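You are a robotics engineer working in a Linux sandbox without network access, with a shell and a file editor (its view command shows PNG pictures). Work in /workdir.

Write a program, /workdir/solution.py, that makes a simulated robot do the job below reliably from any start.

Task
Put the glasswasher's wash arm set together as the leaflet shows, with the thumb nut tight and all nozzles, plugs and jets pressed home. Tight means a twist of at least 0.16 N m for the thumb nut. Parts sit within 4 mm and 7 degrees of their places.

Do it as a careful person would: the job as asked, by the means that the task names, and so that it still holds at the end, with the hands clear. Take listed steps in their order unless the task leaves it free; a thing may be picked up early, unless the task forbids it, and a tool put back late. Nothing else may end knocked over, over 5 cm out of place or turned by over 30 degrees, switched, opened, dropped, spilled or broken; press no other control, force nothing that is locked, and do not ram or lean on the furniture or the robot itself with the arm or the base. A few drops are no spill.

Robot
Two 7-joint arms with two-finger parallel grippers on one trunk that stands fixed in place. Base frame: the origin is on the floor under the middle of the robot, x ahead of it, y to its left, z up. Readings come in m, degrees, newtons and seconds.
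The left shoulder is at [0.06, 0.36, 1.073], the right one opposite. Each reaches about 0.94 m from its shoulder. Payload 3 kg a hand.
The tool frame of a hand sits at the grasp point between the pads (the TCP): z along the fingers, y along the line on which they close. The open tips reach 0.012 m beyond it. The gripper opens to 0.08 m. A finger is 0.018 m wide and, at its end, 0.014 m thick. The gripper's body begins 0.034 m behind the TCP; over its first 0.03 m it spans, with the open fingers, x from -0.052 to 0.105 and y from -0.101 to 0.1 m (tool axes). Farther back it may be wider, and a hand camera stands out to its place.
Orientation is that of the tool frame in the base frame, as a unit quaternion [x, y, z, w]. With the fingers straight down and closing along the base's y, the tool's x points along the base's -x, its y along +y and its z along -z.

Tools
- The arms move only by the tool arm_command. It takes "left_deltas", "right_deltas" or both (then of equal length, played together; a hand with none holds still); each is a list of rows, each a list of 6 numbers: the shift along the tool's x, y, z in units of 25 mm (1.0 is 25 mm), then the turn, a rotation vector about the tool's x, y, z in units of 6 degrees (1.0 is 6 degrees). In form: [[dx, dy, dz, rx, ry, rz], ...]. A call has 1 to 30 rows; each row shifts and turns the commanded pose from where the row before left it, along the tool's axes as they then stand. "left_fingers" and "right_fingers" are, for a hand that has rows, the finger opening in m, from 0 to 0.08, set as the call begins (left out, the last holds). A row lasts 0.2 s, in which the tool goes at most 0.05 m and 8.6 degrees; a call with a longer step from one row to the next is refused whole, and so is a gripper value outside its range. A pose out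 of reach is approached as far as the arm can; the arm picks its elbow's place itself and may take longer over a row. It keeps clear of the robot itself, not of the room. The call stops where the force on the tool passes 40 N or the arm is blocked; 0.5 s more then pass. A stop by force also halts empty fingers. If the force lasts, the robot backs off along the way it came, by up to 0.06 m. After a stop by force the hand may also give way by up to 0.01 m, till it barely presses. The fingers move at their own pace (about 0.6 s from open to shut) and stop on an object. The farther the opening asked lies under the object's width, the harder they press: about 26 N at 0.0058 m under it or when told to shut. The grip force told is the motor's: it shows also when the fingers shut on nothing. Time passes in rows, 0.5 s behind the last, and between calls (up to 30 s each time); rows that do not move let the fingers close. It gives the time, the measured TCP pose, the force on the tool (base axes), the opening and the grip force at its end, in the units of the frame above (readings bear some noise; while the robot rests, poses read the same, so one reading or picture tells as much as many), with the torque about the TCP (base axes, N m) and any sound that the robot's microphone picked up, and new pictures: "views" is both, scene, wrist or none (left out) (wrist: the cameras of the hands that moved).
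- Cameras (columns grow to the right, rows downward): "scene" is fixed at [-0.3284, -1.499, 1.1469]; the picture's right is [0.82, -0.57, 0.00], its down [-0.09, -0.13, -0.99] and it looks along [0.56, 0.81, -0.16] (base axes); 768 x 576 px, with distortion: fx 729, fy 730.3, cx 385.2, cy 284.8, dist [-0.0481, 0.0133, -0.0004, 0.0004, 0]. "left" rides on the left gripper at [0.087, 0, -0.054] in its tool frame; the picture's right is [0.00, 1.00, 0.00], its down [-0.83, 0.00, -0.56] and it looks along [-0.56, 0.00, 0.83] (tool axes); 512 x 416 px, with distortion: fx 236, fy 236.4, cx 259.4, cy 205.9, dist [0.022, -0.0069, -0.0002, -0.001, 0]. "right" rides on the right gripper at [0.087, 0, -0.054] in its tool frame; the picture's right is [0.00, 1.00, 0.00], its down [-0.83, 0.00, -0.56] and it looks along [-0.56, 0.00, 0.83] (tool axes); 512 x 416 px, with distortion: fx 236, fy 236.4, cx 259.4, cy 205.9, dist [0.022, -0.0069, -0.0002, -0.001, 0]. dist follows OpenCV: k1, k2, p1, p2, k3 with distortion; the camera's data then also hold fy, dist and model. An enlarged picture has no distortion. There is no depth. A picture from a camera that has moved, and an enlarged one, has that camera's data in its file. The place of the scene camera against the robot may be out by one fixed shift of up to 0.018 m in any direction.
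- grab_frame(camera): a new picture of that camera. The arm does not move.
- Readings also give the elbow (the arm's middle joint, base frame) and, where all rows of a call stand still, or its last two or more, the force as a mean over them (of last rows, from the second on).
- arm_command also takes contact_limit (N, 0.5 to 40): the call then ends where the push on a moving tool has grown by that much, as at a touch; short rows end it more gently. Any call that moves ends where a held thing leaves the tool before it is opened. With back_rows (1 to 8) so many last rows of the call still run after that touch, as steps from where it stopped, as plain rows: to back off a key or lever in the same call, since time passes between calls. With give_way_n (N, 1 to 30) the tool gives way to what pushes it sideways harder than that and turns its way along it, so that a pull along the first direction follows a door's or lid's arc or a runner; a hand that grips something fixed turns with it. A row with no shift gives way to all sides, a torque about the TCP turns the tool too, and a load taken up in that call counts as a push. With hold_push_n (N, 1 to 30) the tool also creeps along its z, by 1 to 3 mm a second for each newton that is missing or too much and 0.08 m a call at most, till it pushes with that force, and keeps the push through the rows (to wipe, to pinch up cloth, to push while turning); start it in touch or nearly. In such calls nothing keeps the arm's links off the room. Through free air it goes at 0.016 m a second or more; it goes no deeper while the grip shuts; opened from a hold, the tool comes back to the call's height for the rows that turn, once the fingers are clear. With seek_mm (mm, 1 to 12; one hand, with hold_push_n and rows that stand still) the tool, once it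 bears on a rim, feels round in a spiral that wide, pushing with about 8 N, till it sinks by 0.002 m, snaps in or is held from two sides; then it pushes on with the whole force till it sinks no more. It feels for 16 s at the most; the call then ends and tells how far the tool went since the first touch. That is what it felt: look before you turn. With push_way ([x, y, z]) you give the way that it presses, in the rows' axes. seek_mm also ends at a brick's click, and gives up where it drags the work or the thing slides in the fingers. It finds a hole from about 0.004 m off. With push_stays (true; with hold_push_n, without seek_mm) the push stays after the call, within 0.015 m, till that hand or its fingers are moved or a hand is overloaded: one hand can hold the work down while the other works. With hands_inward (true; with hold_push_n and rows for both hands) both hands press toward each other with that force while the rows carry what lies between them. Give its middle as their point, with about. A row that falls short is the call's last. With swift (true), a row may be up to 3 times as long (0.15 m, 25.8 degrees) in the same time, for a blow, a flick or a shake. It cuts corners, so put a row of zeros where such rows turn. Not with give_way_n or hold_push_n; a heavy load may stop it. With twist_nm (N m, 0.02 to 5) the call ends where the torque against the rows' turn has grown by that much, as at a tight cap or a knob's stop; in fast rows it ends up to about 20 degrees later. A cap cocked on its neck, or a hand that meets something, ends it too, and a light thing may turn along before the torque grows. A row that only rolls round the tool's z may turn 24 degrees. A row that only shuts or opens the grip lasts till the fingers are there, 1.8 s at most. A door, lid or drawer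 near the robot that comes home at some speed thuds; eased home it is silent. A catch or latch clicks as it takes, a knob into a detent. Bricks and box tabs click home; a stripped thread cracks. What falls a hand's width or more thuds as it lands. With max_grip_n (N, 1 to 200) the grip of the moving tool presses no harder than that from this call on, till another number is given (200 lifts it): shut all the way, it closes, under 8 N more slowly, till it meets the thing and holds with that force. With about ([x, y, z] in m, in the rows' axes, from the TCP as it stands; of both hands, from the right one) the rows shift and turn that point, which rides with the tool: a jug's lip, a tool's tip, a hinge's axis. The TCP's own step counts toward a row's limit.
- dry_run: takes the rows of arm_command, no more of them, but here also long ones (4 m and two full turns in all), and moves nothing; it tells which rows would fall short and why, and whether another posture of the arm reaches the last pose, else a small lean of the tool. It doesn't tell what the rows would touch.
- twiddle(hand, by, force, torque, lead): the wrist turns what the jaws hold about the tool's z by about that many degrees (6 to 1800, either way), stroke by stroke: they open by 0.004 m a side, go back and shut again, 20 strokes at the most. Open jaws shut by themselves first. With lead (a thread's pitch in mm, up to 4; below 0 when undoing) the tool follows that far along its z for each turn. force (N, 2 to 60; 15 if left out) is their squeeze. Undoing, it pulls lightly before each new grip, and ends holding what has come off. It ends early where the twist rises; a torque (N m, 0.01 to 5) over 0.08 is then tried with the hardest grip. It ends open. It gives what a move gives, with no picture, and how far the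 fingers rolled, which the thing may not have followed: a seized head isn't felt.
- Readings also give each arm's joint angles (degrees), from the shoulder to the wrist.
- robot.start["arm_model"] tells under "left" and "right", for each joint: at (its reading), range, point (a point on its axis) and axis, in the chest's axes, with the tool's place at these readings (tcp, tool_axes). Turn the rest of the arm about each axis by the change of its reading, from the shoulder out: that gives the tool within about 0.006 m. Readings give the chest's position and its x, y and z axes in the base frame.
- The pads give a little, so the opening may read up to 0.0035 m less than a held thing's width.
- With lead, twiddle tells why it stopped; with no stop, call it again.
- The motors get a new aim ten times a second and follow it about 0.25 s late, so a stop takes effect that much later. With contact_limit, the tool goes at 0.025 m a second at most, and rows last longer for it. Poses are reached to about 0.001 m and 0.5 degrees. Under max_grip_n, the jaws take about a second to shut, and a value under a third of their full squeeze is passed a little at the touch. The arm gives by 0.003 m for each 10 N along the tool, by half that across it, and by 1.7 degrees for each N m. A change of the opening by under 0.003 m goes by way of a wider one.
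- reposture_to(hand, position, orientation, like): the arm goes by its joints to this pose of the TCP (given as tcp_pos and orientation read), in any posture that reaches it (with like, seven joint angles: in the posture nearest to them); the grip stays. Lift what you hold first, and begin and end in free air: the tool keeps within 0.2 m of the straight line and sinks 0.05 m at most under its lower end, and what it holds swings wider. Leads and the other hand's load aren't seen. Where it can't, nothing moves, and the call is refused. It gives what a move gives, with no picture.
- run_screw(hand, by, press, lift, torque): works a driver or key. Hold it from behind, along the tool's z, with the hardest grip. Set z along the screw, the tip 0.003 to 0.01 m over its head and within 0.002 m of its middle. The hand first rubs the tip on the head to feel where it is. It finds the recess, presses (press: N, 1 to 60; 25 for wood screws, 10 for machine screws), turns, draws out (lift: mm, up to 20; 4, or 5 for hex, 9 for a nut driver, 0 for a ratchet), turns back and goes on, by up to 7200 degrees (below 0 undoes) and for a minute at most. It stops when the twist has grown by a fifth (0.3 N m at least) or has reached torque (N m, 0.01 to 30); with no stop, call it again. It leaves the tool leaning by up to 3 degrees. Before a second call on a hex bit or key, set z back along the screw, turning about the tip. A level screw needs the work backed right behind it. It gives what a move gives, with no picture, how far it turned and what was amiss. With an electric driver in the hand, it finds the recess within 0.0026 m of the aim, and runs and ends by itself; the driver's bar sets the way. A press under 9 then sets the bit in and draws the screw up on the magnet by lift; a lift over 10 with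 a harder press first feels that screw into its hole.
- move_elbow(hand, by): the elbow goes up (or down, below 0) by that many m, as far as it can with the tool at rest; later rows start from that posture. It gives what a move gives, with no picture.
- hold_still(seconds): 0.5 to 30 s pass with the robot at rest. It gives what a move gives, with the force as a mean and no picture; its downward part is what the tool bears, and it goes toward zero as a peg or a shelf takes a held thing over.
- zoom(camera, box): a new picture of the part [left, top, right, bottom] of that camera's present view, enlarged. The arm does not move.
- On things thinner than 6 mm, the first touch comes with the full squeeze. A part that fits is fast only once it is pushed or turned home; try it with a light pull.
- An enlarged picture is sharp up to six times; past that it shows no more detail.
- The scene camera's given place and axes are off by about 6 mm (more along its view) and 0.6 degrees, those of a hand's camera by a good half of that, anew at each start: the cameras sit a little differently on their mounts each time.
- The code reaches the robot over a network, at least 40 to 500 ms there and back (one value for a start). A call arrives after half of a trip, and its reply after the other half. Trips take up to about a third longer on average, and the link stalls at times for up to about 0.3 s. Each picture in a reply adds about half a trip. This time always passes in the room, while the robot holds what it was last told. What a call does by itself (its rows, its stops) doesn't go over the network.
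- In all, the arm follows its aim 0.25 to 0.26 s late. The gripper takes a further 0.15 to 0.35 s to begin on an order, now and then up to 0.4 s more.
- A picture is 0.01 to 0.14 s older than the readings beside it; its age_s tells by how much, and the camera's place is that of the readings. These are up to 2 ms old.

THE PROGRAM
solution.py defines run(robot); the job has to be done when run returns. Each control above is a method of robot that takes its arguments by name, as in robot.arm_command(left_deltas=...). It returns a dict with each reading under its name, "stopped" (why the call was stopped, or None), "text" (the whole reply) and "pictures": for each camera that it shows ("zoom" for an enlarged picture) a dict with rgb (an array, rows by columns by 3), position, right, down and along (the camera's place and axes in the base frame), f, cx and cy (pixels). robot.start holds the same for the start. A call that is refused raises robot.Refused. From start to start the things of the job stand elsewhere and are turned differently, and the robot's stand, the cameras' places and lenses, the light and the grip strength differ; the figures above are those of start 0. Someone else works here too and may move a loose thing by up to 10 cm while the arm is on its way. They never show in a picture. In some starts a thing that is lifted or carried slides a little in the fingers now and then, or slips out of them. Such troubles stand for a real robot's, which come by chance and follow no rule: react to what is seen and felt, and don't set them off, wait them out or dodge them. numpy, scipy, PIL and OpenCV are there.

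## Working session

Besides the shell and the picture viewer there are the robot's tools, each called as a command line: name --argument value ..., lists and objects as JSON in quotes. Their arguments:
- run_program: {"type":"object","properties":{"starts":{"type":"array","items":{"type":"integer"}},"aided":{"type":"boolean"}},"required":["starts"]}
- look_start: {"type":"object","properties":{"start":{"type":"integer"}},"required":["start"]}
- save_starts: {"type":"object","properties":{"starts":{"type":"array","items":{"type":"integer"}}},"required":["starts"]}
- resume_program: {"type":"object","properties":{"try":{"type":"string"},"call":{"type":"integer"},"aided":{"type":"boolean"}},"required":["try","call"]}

Start 0 reads:
time_s: 0.0
left_tcp_pos: [0.406, 0.0613, 1.1095]
left_orientation: [0.0, 1.0, 0.0, 0.0]
left_ft_force: [0.4, 0.3, 0.9]
left_torque: [0.02, 0.03, 0.03]
left_grip_width: 0.08
left_finger_force: 0.2
left_joint angles: [32.3, -17.4, 7.8, 131.5, 2.5, 65.7, 38.7]
left_elbow: [0.0408, 0.3607, 1.3985]
right_tcp_pos: [0.4125, -0.3606, 1.0812]
right_orientation: [0.0, 1.0, 0.0, 0.0]
right_ft_force: [0.4, 0.5, 0.3]
right_torque: [0.01, 0.01, 0.0]
right_grip_width: 0.0801
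right_finger_force: 0.1
right_joint angles: [-0.3, -35.8, 0.2, 151.1, 0.1, 64.7, -0.2]
right_elbow: [-0.0561, -0.3615, 1.3777]
chest position: [-0.0, 0.0001, 1.0729]
chest axes: [[1.0, 0.0004, 0.0], [-0.0004, 1.0, 0.0], [0.0, 0.0, 1.0]]
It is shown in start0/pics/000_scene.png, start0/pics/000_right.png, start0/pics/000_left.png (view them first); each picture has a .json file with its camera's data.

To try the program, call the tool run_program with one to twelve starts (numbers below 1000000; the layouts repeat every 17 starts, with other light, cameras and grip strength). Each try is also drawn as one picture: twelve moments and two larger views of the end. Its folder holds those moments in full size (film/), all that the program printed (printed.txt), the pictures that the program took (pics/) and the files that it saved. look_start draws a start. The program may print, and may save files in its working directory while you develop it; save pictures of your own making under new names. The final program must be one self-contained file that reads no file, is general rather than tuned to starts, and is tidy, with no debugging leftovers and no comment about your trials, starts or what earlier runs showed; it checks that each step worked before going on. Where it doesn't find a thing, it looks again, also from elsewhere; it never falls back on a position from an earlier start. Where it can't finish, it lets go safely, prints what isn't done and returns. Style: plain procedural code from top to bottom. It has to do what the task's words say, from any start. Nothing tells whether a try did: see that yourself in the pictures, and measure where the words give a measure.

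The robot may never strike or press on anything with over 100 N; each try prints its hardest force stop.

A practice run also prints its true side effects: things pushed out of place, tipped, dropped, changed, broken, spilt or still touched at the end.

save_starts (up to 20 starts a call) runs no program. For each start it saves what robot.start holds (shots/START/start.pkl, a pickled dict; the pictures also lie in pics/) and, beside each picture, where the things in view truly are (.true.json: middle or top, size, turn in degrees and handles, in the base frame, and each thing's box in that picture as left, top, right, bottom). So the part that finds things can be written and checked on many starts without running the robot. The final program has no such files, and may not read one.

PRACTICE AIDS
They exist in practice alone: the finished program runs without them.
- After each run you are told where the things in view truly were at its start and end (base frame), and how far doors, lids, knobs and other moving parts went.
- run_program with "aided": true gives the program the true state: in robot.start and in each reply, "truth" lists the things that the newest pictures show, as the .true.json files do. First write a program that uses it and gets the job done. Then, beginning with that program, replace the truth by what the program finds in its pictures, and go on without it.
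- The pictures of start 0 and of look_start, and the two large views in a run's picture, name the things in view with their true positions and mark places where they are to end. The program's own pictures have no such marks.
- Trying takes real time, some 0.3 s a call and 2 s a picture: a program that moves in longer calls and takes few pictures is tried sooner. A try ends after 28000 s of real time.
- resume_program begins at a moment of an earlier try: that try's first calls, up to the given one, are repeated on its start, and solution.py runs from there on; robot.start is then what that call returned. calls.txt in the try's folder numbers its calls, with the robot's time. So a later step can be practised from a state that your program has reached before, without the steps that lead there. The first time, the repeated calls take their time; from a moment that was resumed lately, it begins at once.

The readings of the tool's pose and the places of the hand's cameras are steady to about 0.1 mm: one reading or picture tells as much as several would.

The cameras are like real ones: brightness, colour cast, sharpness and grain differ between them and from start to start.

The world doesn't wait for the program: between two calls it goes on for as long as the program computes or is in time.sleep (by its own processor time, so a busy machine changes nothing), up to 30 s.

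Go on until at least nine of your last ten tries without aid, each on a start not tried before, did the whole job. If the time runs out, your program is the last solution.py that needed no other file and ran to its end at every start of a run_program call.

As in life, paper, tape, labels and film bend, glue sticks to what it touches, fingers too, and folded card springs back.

```bash
cd /workdir; ls -laR . | head -50; cat start0/pics/*.json; nproc; free -g
```

```text
.:
total 16
drwxr-xr-x  4 agent agent 4096 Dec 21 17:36 .
drwxr-xr-x 22 root  root  4096 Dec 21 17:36 ..
drwxr-xr-x  2 agent agent 4096 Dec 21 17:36 pics
drwxr-xr-x  3 agent agent 4096 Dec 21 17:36 start0

./pics:
total 8
drwxr-xr-x 2 agent agent 4096 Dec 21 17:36 .
drwxr-xr-x 4 agent agent 4096 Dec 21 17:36 ..

./start0:
total 12
drwxr-xr-x 3 agent agent 4096 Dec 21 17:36 .
drwxr-xr-x 4 agent agent 4096 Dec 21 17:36 ..
drwxr-xr-x 2 agent agent 4096 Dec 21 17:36 pics

./start0/pics:
total 1148
drwxr-xr-x 2 agent agent   4096 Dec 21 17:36 .
drwxr-xr-x 3 agent agent   4096 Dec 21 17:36 ..
-rw-r--r-- 1 agent agent    274 Jan  1  1970 000_left.json
-rw-r--r-- 1 agent agent 287668 Jan  1  1970 000_left.png
-rw-r--r-- 1 agent agent    272 Jan  1  1970 000_right.json
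-rw-r--r-- 1 agent agent 284813 Jan  1  1970 000_right.png
-rw-r--r-- 1 agent agent    276 Jan  1  1970 000_scene.json
-rw-r--r-- 1 agent agent 575842 Jan  1  1970 000_scene.png
{"position": [0.3188, 0.0612, 1.1634], "right": [-0.0016, 1.0, -0.0006], "down": [0.8268, 0.0017, 0.5626], "along": [0.5626, 0.0004, -0.8268], "f": 236.0, "cx": 259.4, "cy": 205.9, "fy": 236.4, "dist": [0.022, -0.0069, -0.0002, -0.001, 0], "model": "radial", "age_s": 0.052}{"position": [0.3261, -0.3599, 1.1344], "right": [-0.002, 1.0, -0.0006], "down": [0.8267, 0.002, 0.5628], "along": [0.5628, 0.0006, -0.8267], "f": 236.0, "cx": 259.4, "cy": 205.9, "fy": 236.4, "dist": [0.022, -0.0069, -0.0002, -0.001, 0], "model": "radial", "age_s": 0.03}{"position": [-0.3284, -1.499, 1.1469], "right": [0.821, -0.5709, 0.0], "down": [-0.091, -0.1309, -0.9872], "along": [0.5636, 0.8105, -0.1595], "f": 729.0, "cx": 385.2, "cy": 284.8, "fy": 730.3, "dist": [-0.0481, 0.0133, -0.0004, 0.0004, 0], "model": "radial", "age_s": 0.061}2
               total        used        free      shared  buff/cache   available
Mem:               3           0           3           0           0           3
Swap:              0           0           0
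```

View /workdir/start0/pics/000_scene.png

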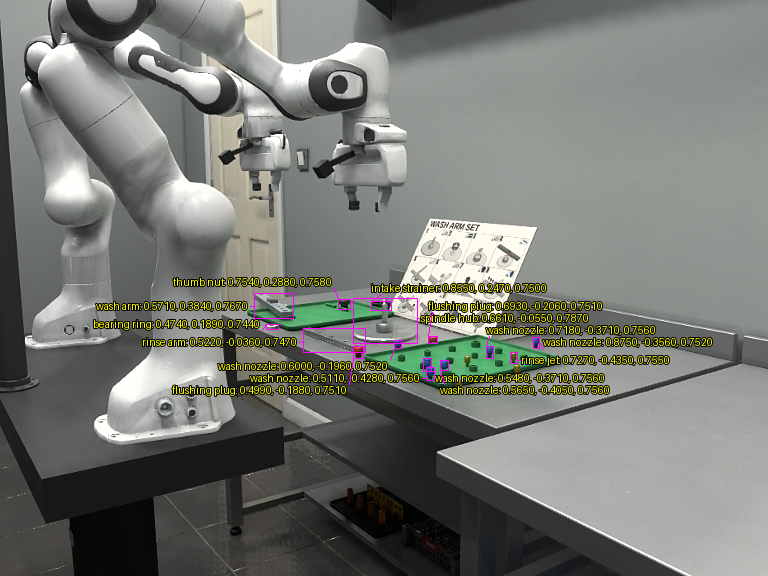

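View /workdir/start0/pics/000_right.png

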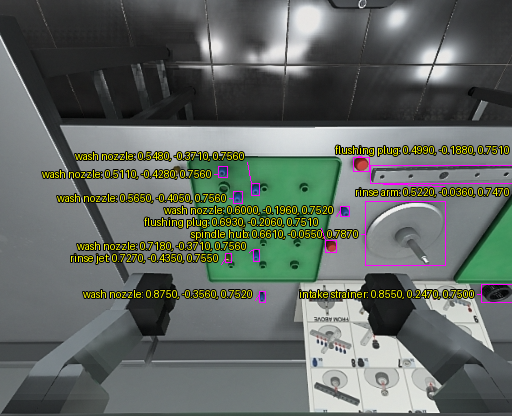

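View /workdir/start0/pics/000_left.png

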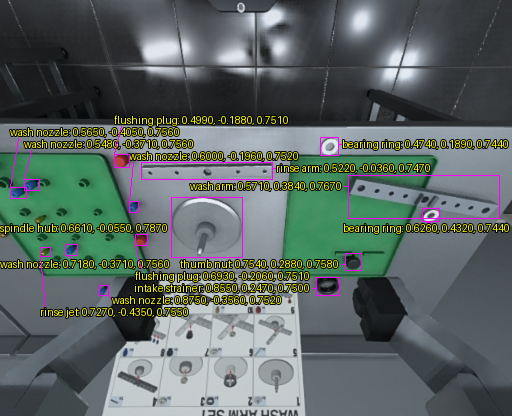

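save_starts --starts '[0,1,2,3,4,5,6,7,8,9,10,11,12,13,14,15,16]'

```text
shots/0: start.pkl, pics/000_scene.true.json, pics/000_right.true.json, pics/000_left.true.json
shots/1: start.pkl, pics/000_scene.true.json, pics/000_right.true.json, pics/000_left.true.json
shots/2: start.pkl, pics/000_scene.true.json, pics/000_right.true.json, pics/000_left.true.json
shots/3: start.pkl, pics/000_scene.true.json, pics/000_right.true.json, pics/000_left.true.json
shots/4: start.pkl, pics/000_scene.true.json, pics/000_right.true.json, pics/000_left.true.json
shots/5: start.pkl, pics/000_scene.true.json, pics/000_right.true.json, pics/000_left.true.json
shots/6: start.pkl, pics/000_scene.true.json, pics/000_right.true.json, pics/000_left.true.json
shots/7: start.pkl, pics/000_scene.true.json, pics/000_right.true.json, pics/000_left.true.json
shots/8: start.pkl, pics/000_scene.true.json, pics/000_right.true.json, pics/000_left.true.json
shots/9: start.pkl, pics/000_scene.true.json, pics/000_right.true.json, pics/000_left.true.json
shots/10: start.pkl, pics/000_scene.true.json, pics/000_right.true.json, pics/000_left.true.json
shots/11: start.pkl, pics/000_scene.true.json, pics/000_right.true.json, pics/000_left.true.json
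shots/12: start.pkl, pics/000_scene.true.json, pics/000_right.true.json, pics/000_left.true.json
shots/13: start.pkl, pics/000_scene.true.json, pics/000_right.true.json, pics/000_left.true.json
shots/14: start.pkl, pics/000_scene.true.json, pics/000_right.true.json, pics/000_left.true.json
shots/15: start.pkl, pics/000_scene.true.json, pics/000_right.true.json, pics/000_left.true.json
shots/16: start.pkl, pics/000_scene.true.json, pics/000_right.true.json, pics/000_left.true.json
```

```bash
cd /workdir; cat > solution.py <<'EOF'
import numpy as np
from PIL import Image
def run(robot):
    print(robot.start.keys())
    for k,v in robot.start.items():
        if k!='pictures': print(k, v)
    print(dir(robot))
    for i,b in enumerate([[380,205,550,335],[420,210,540,300],[385,260,505,350],[240,280,420,400],[350,310,550,410]]):
        r=robot.zoom(camera='scene',box=b)
        print(r['text'])
        p=r['pictures']['zoom']
        print({k:v for k,v in p.items() if k!='rgb'}, p['rgb'].shape)
    for i,b in enumerate([[90,280,310,416],[100,340,200,416],[190,340,300,416],[100,290,200,360],[190,290,300,360]]):
        r=robot.zoom(camera='left',box=b)
        print(r['text'])
        p=r['pictures']['zoom']
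        print({k:v for k,v in p.items() if k!='rgb'}, p['rgb'].shape)
EOF
```

```text
(no output)
```

run_program --starts '[0]' --aided true

```text
start 0: the program ran to its end; ended at 6 s after 10 calls; force stops 0; side effects: none; picture: runs/002_start0/film.png
truly, at the start (base frame, m): spindle hub middle [0.661, -0.055, 0.787], turned 34.0 degrees; intake strainer middle [0.855, 0.247, 0.75], turned 2.0 degrees; bearing ring middle [0.626, 0.432, 0.744], turned -178.0 degrees; bearing ring middle [0.474, 0.189, 0.744], turned 14.0 degrees; wash arm middle [0.571, 0.384, 0.767], turned -100.0 degrees; rinse arm middle [0.522, -0.036, 0.747], turned -89.0 degrees; thumb nut middle [0.754, 0.288, 0.758], turned 165.0 degrees; wash nozzle middle [0.6, -0.196, 0.752], turned -45.0 degrees; wash nozzle middle [0.548, -0.371, 0.756], turned 87.0 degrees; wash nozzle middle [0.565, -0.405, 0.756], turned -89.0 degrees; wash nozzle middle [0.875, -0.356, 0.752], turned 99.0 degrees; wash nozzle middle [0.511, -0.428, 0.756], turned -43.0 degrees; wash nozzle middle [0.718, -0.371, 0.756], turned -43.0 degrees; flushing plug middle [0.693, -0.206, 0.751], turned -31.0 degrees; flushing plug middle [0.499, -0.188, 0.751], turned -36.0 degrees; rinse jet middle [0.727, -0.435, 0.755], turned 135.0 degrees
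truly, at the end (base frame, m): spindle hub middle [0.661, -0.055, 0.787], turned 34.0 degrees; intake strainer middle [0.855, 0.247, 0.75], turned 2.0 degrees; bearing ring middle [0.626, 0.432, 0.744], turned -178.0 degrees; bearing ring middle [0.474, 0.189, 0.744], turned 14.0 degrees; wash arm middle [0.571, 0.384, 0.767], turned -100.0 degrees; rinse arm middle [0.522, -0.036, 0.747], turned -89.0 degrees; thumb nut middle [0.754, 0.288, 0.758], turned 165.0 degrees; wash nozzle middle [0.6, -0.196, 0.752], turned -45.0 degrees; wash nozzle middle [0.548, -0.371, 0.756], turned 87.0 degrees; wash nozzle middle [0.565, -0.405, 0.756], turned -89.0 degrees; wash nozzle middle [0.875, -0.356, 0.752], turned 99.0 degrees; wash nozzle middle [0.511, -0.428, 0.756], turned -43.0 degrees; wash nozzle middle [0.718, -0.371, 0.756], turned -43.0 degrees; flushing plug middle [0.693, -0.206, 0.751], turned -31.0 degrees; flushing plug middle [0.499, -0.188, 0.751], turned -36.0 degrees; rinse jet middle [0.727, -0.435, 0.755], turned 135.0 degrees
0.8105, -0.1595]), 'f': 4651.8, 'cx': -222.4, 'cy': 478.1, 'age_s': 0.066} (576, 768, 3)
6.39 times; it has an f, cx and cy of its own
{'position': array([-0.3284, -1.499 ,  1.1469]), 'right': array([ 0.821 , -0.5709,  0.    ]), 'down': array([-0.091 , -0.1309, -0.9872]), 'along': array([ 0.5636,  0.8105, -0.1595]), 'f': 4661.4, 'cx': 0.9, 'cy': 158.6, 'age_s': 0.058} (576, 768, 3)
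4.25 times; it has an f, cx and cy of its own
{'position': array([-0.3284, -1.499 ,  1.1469]), 'right': array([ 0.821 , -0.5709,  0.    ]), 'down': array([-0.091 , -0.1309, -0.9872]), 'along': array([ 0.5636,  0.8105, -0.1595]), 'f': 3101.2, 'cx': 619.7, 'cy': 52.6, 'age_s': 0.05} (576, 768, 3)
3.83 times; it has an f, cx and cy of its own
{'position': array([-0.3284, -1.499 ,  1.1469]), 'right': array([ 0.821 , -0.5709,  0.    ]), 'down': array([-0.091 , -0.1309, -0.9872]), 'along': array([ 0.5636,  0.8105, -0.1595]), 'f': 2789.9, 'cx': 134.8, 'cy': -0.3, 'age_s': 0.108} (576, 768, 3)
2.35 times; it has an f, cx and cy of its own
{'position': array([0.3188, 0.0613, 1.1634]), 'right': array([-1.7e-03,  1.0e+00, -6.0e-04]), 'down': array([0.8268, 0.0017, 0.5626]), 'along': array([ 5.626e-01,  4.000e-04, -8.268e-01]), 'f': 555.0, 'cx': 393.2, 'cy': -74.0, 'age_s': 0.048} (416, 512, 3)
5.19 times; it has an f, cx and cy of its own
{'position': array([0.3188, 0.0613, 1.1634]), 'right': array([-1.7e-03,  1.0e+00, -6.0e-04]), 'down': array([0.8268, 0.0017, 0.5626]), 'along': array([ 5.626e-01,  4.000e-04, -8.268e-01]), 'f': 1225.0, 'cx': 815.1, 'cy': -665.5, 'age_s': 0.03} (416, 512, 3)
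4.69 times; it has an f, cx and cy of its own
{'position': array([0.3188, 0.0613, 1.1634]), 'right': array([-1.7e-03,  1.0e+00, -6.0e-04]), 'down': array([0.8268, 0.0017, 0.5626]), 'along': array([ 5.626e-01,  4.000e-04, -8.268e-01]), 'f': 1106.4, 'cx': 322.2, 'cy': -560.7, 'age_s': 0.022} (416, 512, 3)
5.19 times; it has an f, cx and cy of its own
{'position': array([0.3188, 0.0613, 1.1634]), 'right': array([-1.7e-03,  1.0e+00, -6.0e-04]), 'down': array([0.8268, 0.0017, 0.5626]), 'along': array([ 5.626e-01,  4.000e-04, -8.268e-01]), 'f': 1224.1, 'cx': 816.5, 'cy': -402.8, 'age_s': 0.037} (416, 512, 3)
4.67 times; it has an f, cx and cy of its own
{'position': array([0.3188, 0.0613, 1.1634]), 'right': array([-1.6e-03,  1.0e+00, -6.0e-04]), 'down': array([0.8268, 0.0017, 0.5626]), 'along': array([ 5.626e-01,  4.000e-04, -8.268e-01]), 'f': 1103.2, 'cx': 322.4, 'cy': -344.2, 'age_s': 0.028} (416, 512, 3)
```

```bash
cd /workdir; ls -R runs | head -70; head -c 7000 runs/002_start0/printed.txt; cat shots/0/pics/000_left.true.json
```

```text
runs:
002_start0

runs/002_start0:
calls.txt
film
film.png
pics
printed.txt
solution.py

runs/002_start0/film:
00_0s.png
01_0s.png
02_0s.png
03_6s.png
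04_6s.png
05_6s.png
06_6s.png
07_6s.png
08_6s.png
09_6s.png
10_6s.png
11_6s.png

runs/002_start0/pics:
000_left.json
000_left.png
000_right.json
000_right.png
000_scene.json
000_scene.png
001_zoom.json
001_zoom.png
002_zoom.json
002_zoom.png
003_zoom.json
003_zoom.png
004_zoom.json
004_zoom.png
005_zoom.json
005_zoom.png
006_zoom.json
006_zoom.png
007_zoom.json
007_zoom.png
008_zoom.json
008_zoom.png
009_zoom.json
009_zoom.png
010_zoom.json
010_zoom.png
dict_keys(['stopped', 'text', 'time_s', 'left_tcp_pos', 'left_orientation', 'left_ft_force', 'left_torque', 'left_grip_width', 'left_finger_force', 'left_joint angles', 'left_elbow', 'right_tcp_pos', 'right_orientation', 'right_ft_force', 'right_torque', 'right_grip_width', 'right_finger_force', 'right_joint angles', 'right_elbow', 'chest position', 'chest axes', 'truth', 'pictures', 'arm_model'])
stopped None
text time_s: 0.0
left_tcp_pos: [0.406, 0.0613, 1.1095]
left_orientation: [0.0, 1.0, 0.0, 0.0]
left_ft_force: [0.4, 0.3, 0.9]
left_torque: [0.02, 0.03, 0.03]
left_grip_width: 0.08
left_finger_force: 0.2
left_joint angles: [32.3, -17.4, 7.8, 131.5, 2.5, 65.7, 38.7]
left_elbow: [0.0408, 0.3607, 1.3985]
right_tcp_pos: [0.4125, -0.3606, 1.0812]
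right_orientation: [0.0, 1.0, 0.0, 0.0]
right_ft_force: [0.4, 0.5, 0.3]
right_torque: [0.01, 0.01, 0.0]
right_grip_width: 0.0801
right_finger_force: 0.1
right_joint angles: [-0.3, -35.8, 0.2, 151.1, 0.1, 64.7, -0.2]
right_elbow: [-0.0561, -0.3615, 1.3777]
chest position: [-0.0, 0.0001, 1.0729]
chest axes: [[1.0, 0.0004, 0.0], [-0.0004, 1.0, 0.0], [0.0, 0.0, 1.0]]
time_s 0.0
left_tcp_pos [0.406, 0.0613, 1.1095]
left_orientation [0.0, 1.0, 0.0, 0.0]
left_ft_force [0.4, 0.3, 0.9]
left_torque [0.02, 0.03, 0.03]
left_grip_width 0.08
left_finger_force 0.2
left_joint angles [32.3, -17.4, 7.8, 131.5, 2.5, 65.7, 38.7]
left_elbow [0.0408, 0.3607, 1.3985]
right_tcp_pos [0.4125, -0.3606, 1.0812]
right_orientation [0.0, 1.0, 0.0, 0.0]
right_ft_force [0.4, 0.5, 0.3]
right_torque [0.01, 0.01, 0.0]
right_grip_width 0.0801
right_finger_force 0.1
right_joint angles [-0.3, -35.8, 0.2, 151.1, 0.1, 64.7, -0.2]
right_elbow [-0.0561, -0.3615, 1.3777]
chest position [-0.0, 0.0001, 1.0729]
chest axes [[1.0, 0.0004, 0.0], [-0.0004, 1.0, 0.0], [0.0, 0.0, 1.0]]
truth [{'name': 'spindle hub', 'centre': [0.661, -0.055, 0.787], 'size': [0.156, 0.156, 0.094], 'yaw': 34.0, 'tilt': 0, 'foot_top_z': [0.74, 0.834]}, {'name': 'intake strainer', 'centre': [0.855, 0.247, 0.75], 'size': [0.058, 0.058, 0.02], 'yaw': 2.0, 'tilt': 0, 'foot_top_z': [0.74, 0.76]}, {'name': 'bearing ring', 'centre': [0.626, 0.432, 0.744], 'size': [0.03, 0.029, 0.008], 'yaw': -178.0, 'tilt': 0, 'foot_top_z': [0.74, 0.748]}, {'name': 'bearing ring', 'centre': [0.474, 0.189, 0.744], 'size': [0.03, 0.029, 0.008], 'yaw': 14.0, 'tilt': 0, 'foot_top_z': [0.74, 0.748]}, {'name': 'wash arm', 'centre': [0.571, 0.384, 0.767], 'size': [0.292, 0.032, 0.027], 'yaw': -100.0, 'tilt': 1, 'foot_top_z': [0.751, 0.783]}, {'name': 'rinse arm', 'centre':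 [0.522, -0.036, 0.747], 'size': [0.244, 0.022, 0.014], 'yaw': -89.0, 'tilt': 0, 'foot_top_z': [0.74, 0.754]}, {'name': 'thumb nut', 'centre': [0.754, 0.288, 0.758], 'size': [0.034, 0.034, 0.028], 'yaw': 165.0, 'tilt': 0, 'foot_top_z': [0.744, 0.772]}, {'name': 'wash nozzle', 'centre': [0.6, -0.196, 0.752], 'size': [0.015, 0.015, 0.025], 'yaw': -45.0, 'tilt': 0, 'foot_top_z': [0.74, 0.765]}, {'name': 'wash nozzle', 'centre': [0.548, -0.371, 0.756], 'size': [0.015, 0.015, 0.025], 'yaw': 87.0, 'tilt': 0, 'foot_top_z': [0.744, 0.769]}, {'name': 'wash nozzle', 'centre': [0.565, -0.405, 0.756], 'size': [0.015, 0.015, 0.025], 'yaw': -89.0, 'tilt': 0, 'foot_top_z': [0.744, 0.769]}, {'name': 'wash nozzle', 'centre': [0.875, -0.356, 0.752], 'size': [0.015, 0.015, 0.025], 'yaw': 99.0, 'tilt': 0, 'foot_top_z': [0.74, 0.765]}, {'name': 'wash nozzle', 'centre': [0.511, -0.428, 0.756], 'size': [0.015, 0.015, 0.025], 'yaw': -43.0, 'tilt': 0, 'foot_top_z': [0.744, 0.769]}, {'name': 'wash nozzle', 'centre': [0.718, -0.371, 0.756], 'size': [0.015, 0.015, 0.025], 'yaw': -43.0, 'tilt': 0, 'foot_top_z': [0.744, 0.769]}, {'name': 'flushing plug', 'centre': [0.693, -0.206, 0.751], 'size': [0.022, 0.022, 0.023], 'yaw': -31.0, 'tilt': 0, 'foot_top_z': [0.74, 0.763]}, {'name': 'flushing plug', 'centre': [0.499, -0.188, 0.751], 'size': [0.022, 0.022, 0.023], 'yaw': -36.0, 'tilt': 0, 'foot_top_z': [0.74, 0.763]}, {'name': 'rinse jet', 'centre': [0.727, -0.435, 0.755], 'size': [0.012, 0.012, 0.023], 'yaw': 135.0, 'tilt': 0, 'foot_top_z': [0.744, 0.767]}]
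arm_model {'left': {'at': [32.35, -17.42, 7.77, 131.54, 2.55, 65.75, 38.75], 'range': [[-164.0, 164.0], [-99.0, 99.0], [-164.0, 164.0], [6.0, 174.0], [-164.0, 164.0], [-33.0, 179.0], [-209.0, 119.0]], 'point': [[0.06, 0.36, 0.0], [0.06, 0.36, 0.0], [-0.0199, 0.4106, 0.3015], [0.04, 0.3595, 0.326], [0.3373, 0.1164, 0.2434], [0.3373, 0.1164, 0.2434], [0.4059, 0.0614, 0.1364]], 'axis': [[0.0, 0.0, -1.0], [0.535, 0.8448, 0.0], [0.2529, -0.1602, -0.9541], [0.6392, 0.768, 0.0405], [-0.7113, 0.5703, 0.4108], [0.6255, 0.7802, 0.0], [0.0001, 0.0, 1.0]], 'slides': [False, False, False, False, False, False, False], 'tcp': [0.4059, 0.0614, 0.0364], 'tool_axes': [[-1.0, -0.0005, 0.0001], [-0.0005, 1.0, 0.0], [-0.0001, 0.0, -1.0]]}, 'right': {'at': [-0.34, -35.78, 0.21, 151.06, 0.13, 64.73, -0.25], 'range': [[-164.0, 164.0], [-99.0, 99.0], [-164.0, 164.0], [6.0, 174.0], [-164.0, 164.0], [-33.0, 179.0], [-209.0, 119.0]], 'point': [[0.06, -0.36, 0.0], [0.06, -0.36, 0.0], [-0.1248, -0.3589, 0.2563], [-0.0578, -0.359, 0.3046], [0.3246, -0.3603, 0.2152], [0.3246, -0.3603, 0.2152], [0.4126, -0.3607, 0.1082]], 'axis': [[0.0, 0.0, 1.0], [0.0059, 1.0, 0.0], [-0.5847, 0.0035, 0.8112], [0.003, 1.0, -0.0021], [0.9043, -0.0036, -0.4269], [0.004, 1.0, 0.0], [-0.0001, 0.0, -1.0]], 'slides': [False, False, False, False, False, False, False], 'tcp': [0.4126, -0.3607, 0.0082], 'tool_axes': [[-1.0, -0.0004, 0.0001], [-0.0004, 1.0, 0.0], [-0.0001, 0.0, -1.0]]}}
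['Refused', '__class__', '__delattr__', '__dict__', '__dir__', '__doc__', '__eq__', '__firstlineno__', '__format__', '__ge__', '__getattr__', '__getattribute__', '__getstate__', '__gt__', '__hash__', '__init__', '__init_subclass__', '__le__', '__lt__', '__module__', '__ne__', '__new__', '__reduce__', '__reduce_ex__', '__repr__', '__setattr__', '__sizeof__', '__static_attributes__', '__str__', '__subclasshook__', '__weakref__', '_answer', '_n', 'start']
4.43 times; it has an f, cx and cy of its own
{'position': array([-0.3284, -1.499 ,  1.1469]), 'right': array([ 0.821 , -0.5709,  0.    ]), 'down': array([-0.091 , -0.1309, -0.9872]), 'along': array([ 0.5636,  0.8105, -0.1595]), 'f': 3227.6, 'cx': 29.6, 'cy': 353.3, 'age_s': 0.075} (576, 768, 3)
6.38 times; it has an f, cx and cy of its own
{'position': array([-0.3284, -1.499 ,  1.1469]), 'right': array([ 0.821 , -0.5709,  0.    ]), 'down': array([-0.091 , -0.1309, -0.9872]), 'along': array([ 0.5636,  0.8105, -0.1595]), 'f': 4651.8, 'cx': -222.4, 'cy': 478.1, 'age_s': 0.066} (576, 768, 3)
6.39 times; it has an f, cx and cy of its own
{'position': array([-0.3284, -1.499 ,  1.1469]), 'right': array([ 0.821 , -0.5709,  0.    ]), 'down': array([-0.091 , -0.1309, -0.9872]), 'along': array([ 0.5636,  0.8105, -0.1595]), 'f': 4661.4, 'cx': 0.9, 'cy': 158.6, 'age_s': 0.058} (576, 768, 3)
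4.25 times; it has an f, cx and cy of its own
{'position': array([-0.3284, -1.499 ,  1.146{"time_s": 0.0, "things": [{"name": "spindle hub", "centre": [0.661, -0.055, 0.787], "size": [0.156, 0.156, 0.094], "yaw": 34.0, "tilt": 0, "foot_top_z": [0.74, 0.834], "box": [171, 197, 242, 257]}, {"name": "intake strainer", "centre": [0.855, 0.247, 0.75], "size": [0.058, 0.058, 0.02], "yaw": 2.0, "tilt": 0, "foot_top_z": [0.74, 0.76], "box": [316, 277, 339, 295]}, {"name": "bearing ring", "centre": [0.626, 0.432, 0.744], "size": [0.03, 0.029, 0.008], "yaw": -178.0, "tilt": 0, "foot_top_z": [0.74, 0.748], "box": [422, 208, 439, 221]}, {"name": "bearing ring", "centre": [0.474, 0.189, 0.744], "size": [0.03, 0.029, 0.008], "yaw": 14.0, "tilt": 0, "foot_top_z": [0.74, 0.748], "box": [320, 137, 338, 155]}, {"name": "wash arm", "centre": [0.571, 0.384, 0.767], "size": [0.292, 0.032, 0.027], "yaw": -100.0, "tilt": 1, "foot_top_z": [0.751, 0.783], "box": [348, 175, 499, 218]}, {"name": "rinse arm", "centre": [0.522, -0.036, 0.747], "size": [0.244, 0.022, 0.014], "yaw": -89.0, "tilt": 0, "foot_top_z": [0.74, 0.754], "box": [141, 162, 272, 179]}, {"name": "thumb nut", "centre": [0.754, 0.288, 0.758], "size": [0.034, 0.034, 0.028], "yaw": 165.0, "tilt": 0, "foot_top_z": [0.744, 0.772], "box": [345, 253, 361, 270]}, {"name": "wash nozzle", "centre": [0.6, -0.196, 0.752], "size": [0.015, 0.015, 0.025], "yaw": -45.0, "tilt": 0, "foot_top_z": [0.74, 0.765], "box": [129, 201, 138, 212]}, {"name": "wash nozzle", "centre": [0.548, -0.371, 0.756], "size": [0.015, 0.015, 0.025], "yaw": 87.0, "tilt": 0, "foot_top_z": [0.744, 0.769], "box": [24, 179, 39, 190]}, {"name": "wash nozzle", "centre": [0.565, -0.405, 0.756], "size": [0.015, 0.015, 0.025], "yaw": -89.0, "tilt": 0, "foot_top_z": [0.744, 0.769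], "box": [10, 187, 26, 198]}, {"name": "wash nozzle", "centre": [0.875, -0.356, 0.752], "size": [0.015, 0.015, 0.025], "yaw": 99.0, "tilt": 0, "foot_top_z": [0.74, 0.765], "box": [99, 285, 108, 295]}, {"name": "wash nozzle", "centre": [0.511, -0.428, 0.756], "size": [0.015, 0.015, 0.025], "yaw": -43.0, "tilt": 0, "foot_top_z": [0.744, 0.769]}, {"name": "wash nozzle", "centre": [0.718, -0.371, 0.756], "size": [0.015, 0.015, 0.025], "yaw": -43.0, "tilt": 0, "foot_top_z": [0.744, 0.769], "box": [65, 244, 77, 255]}, {"name": "flushing plug", "centre": [0.693, -0.206, 0.751], "size": [0.022, 0.022, 0.023], "yaw": -31.0, "tilt": 0, "foot_top_z": [0.74, 0.763], "box": [135, 234, 147, 245]}, {"name": "flushing plug", "centre": [0.499, -0.188, 0.751], "size": [0.022, 0.022, 0.023], "yaw": -36.0, "tilt": 0, "foot_top_z": [0.74, 0.763], "box": [114, 154, 129, 167]}, {"name": "rinse jet", "centre": [0.727, -0.435, 0.755], "size": [0.012, 0.012, 0.023], "yaw": 135.0, "tilt": 0, "foot_top_z": [0.744, 0.767], "box": [40, 247, 50, 256]}]}
```

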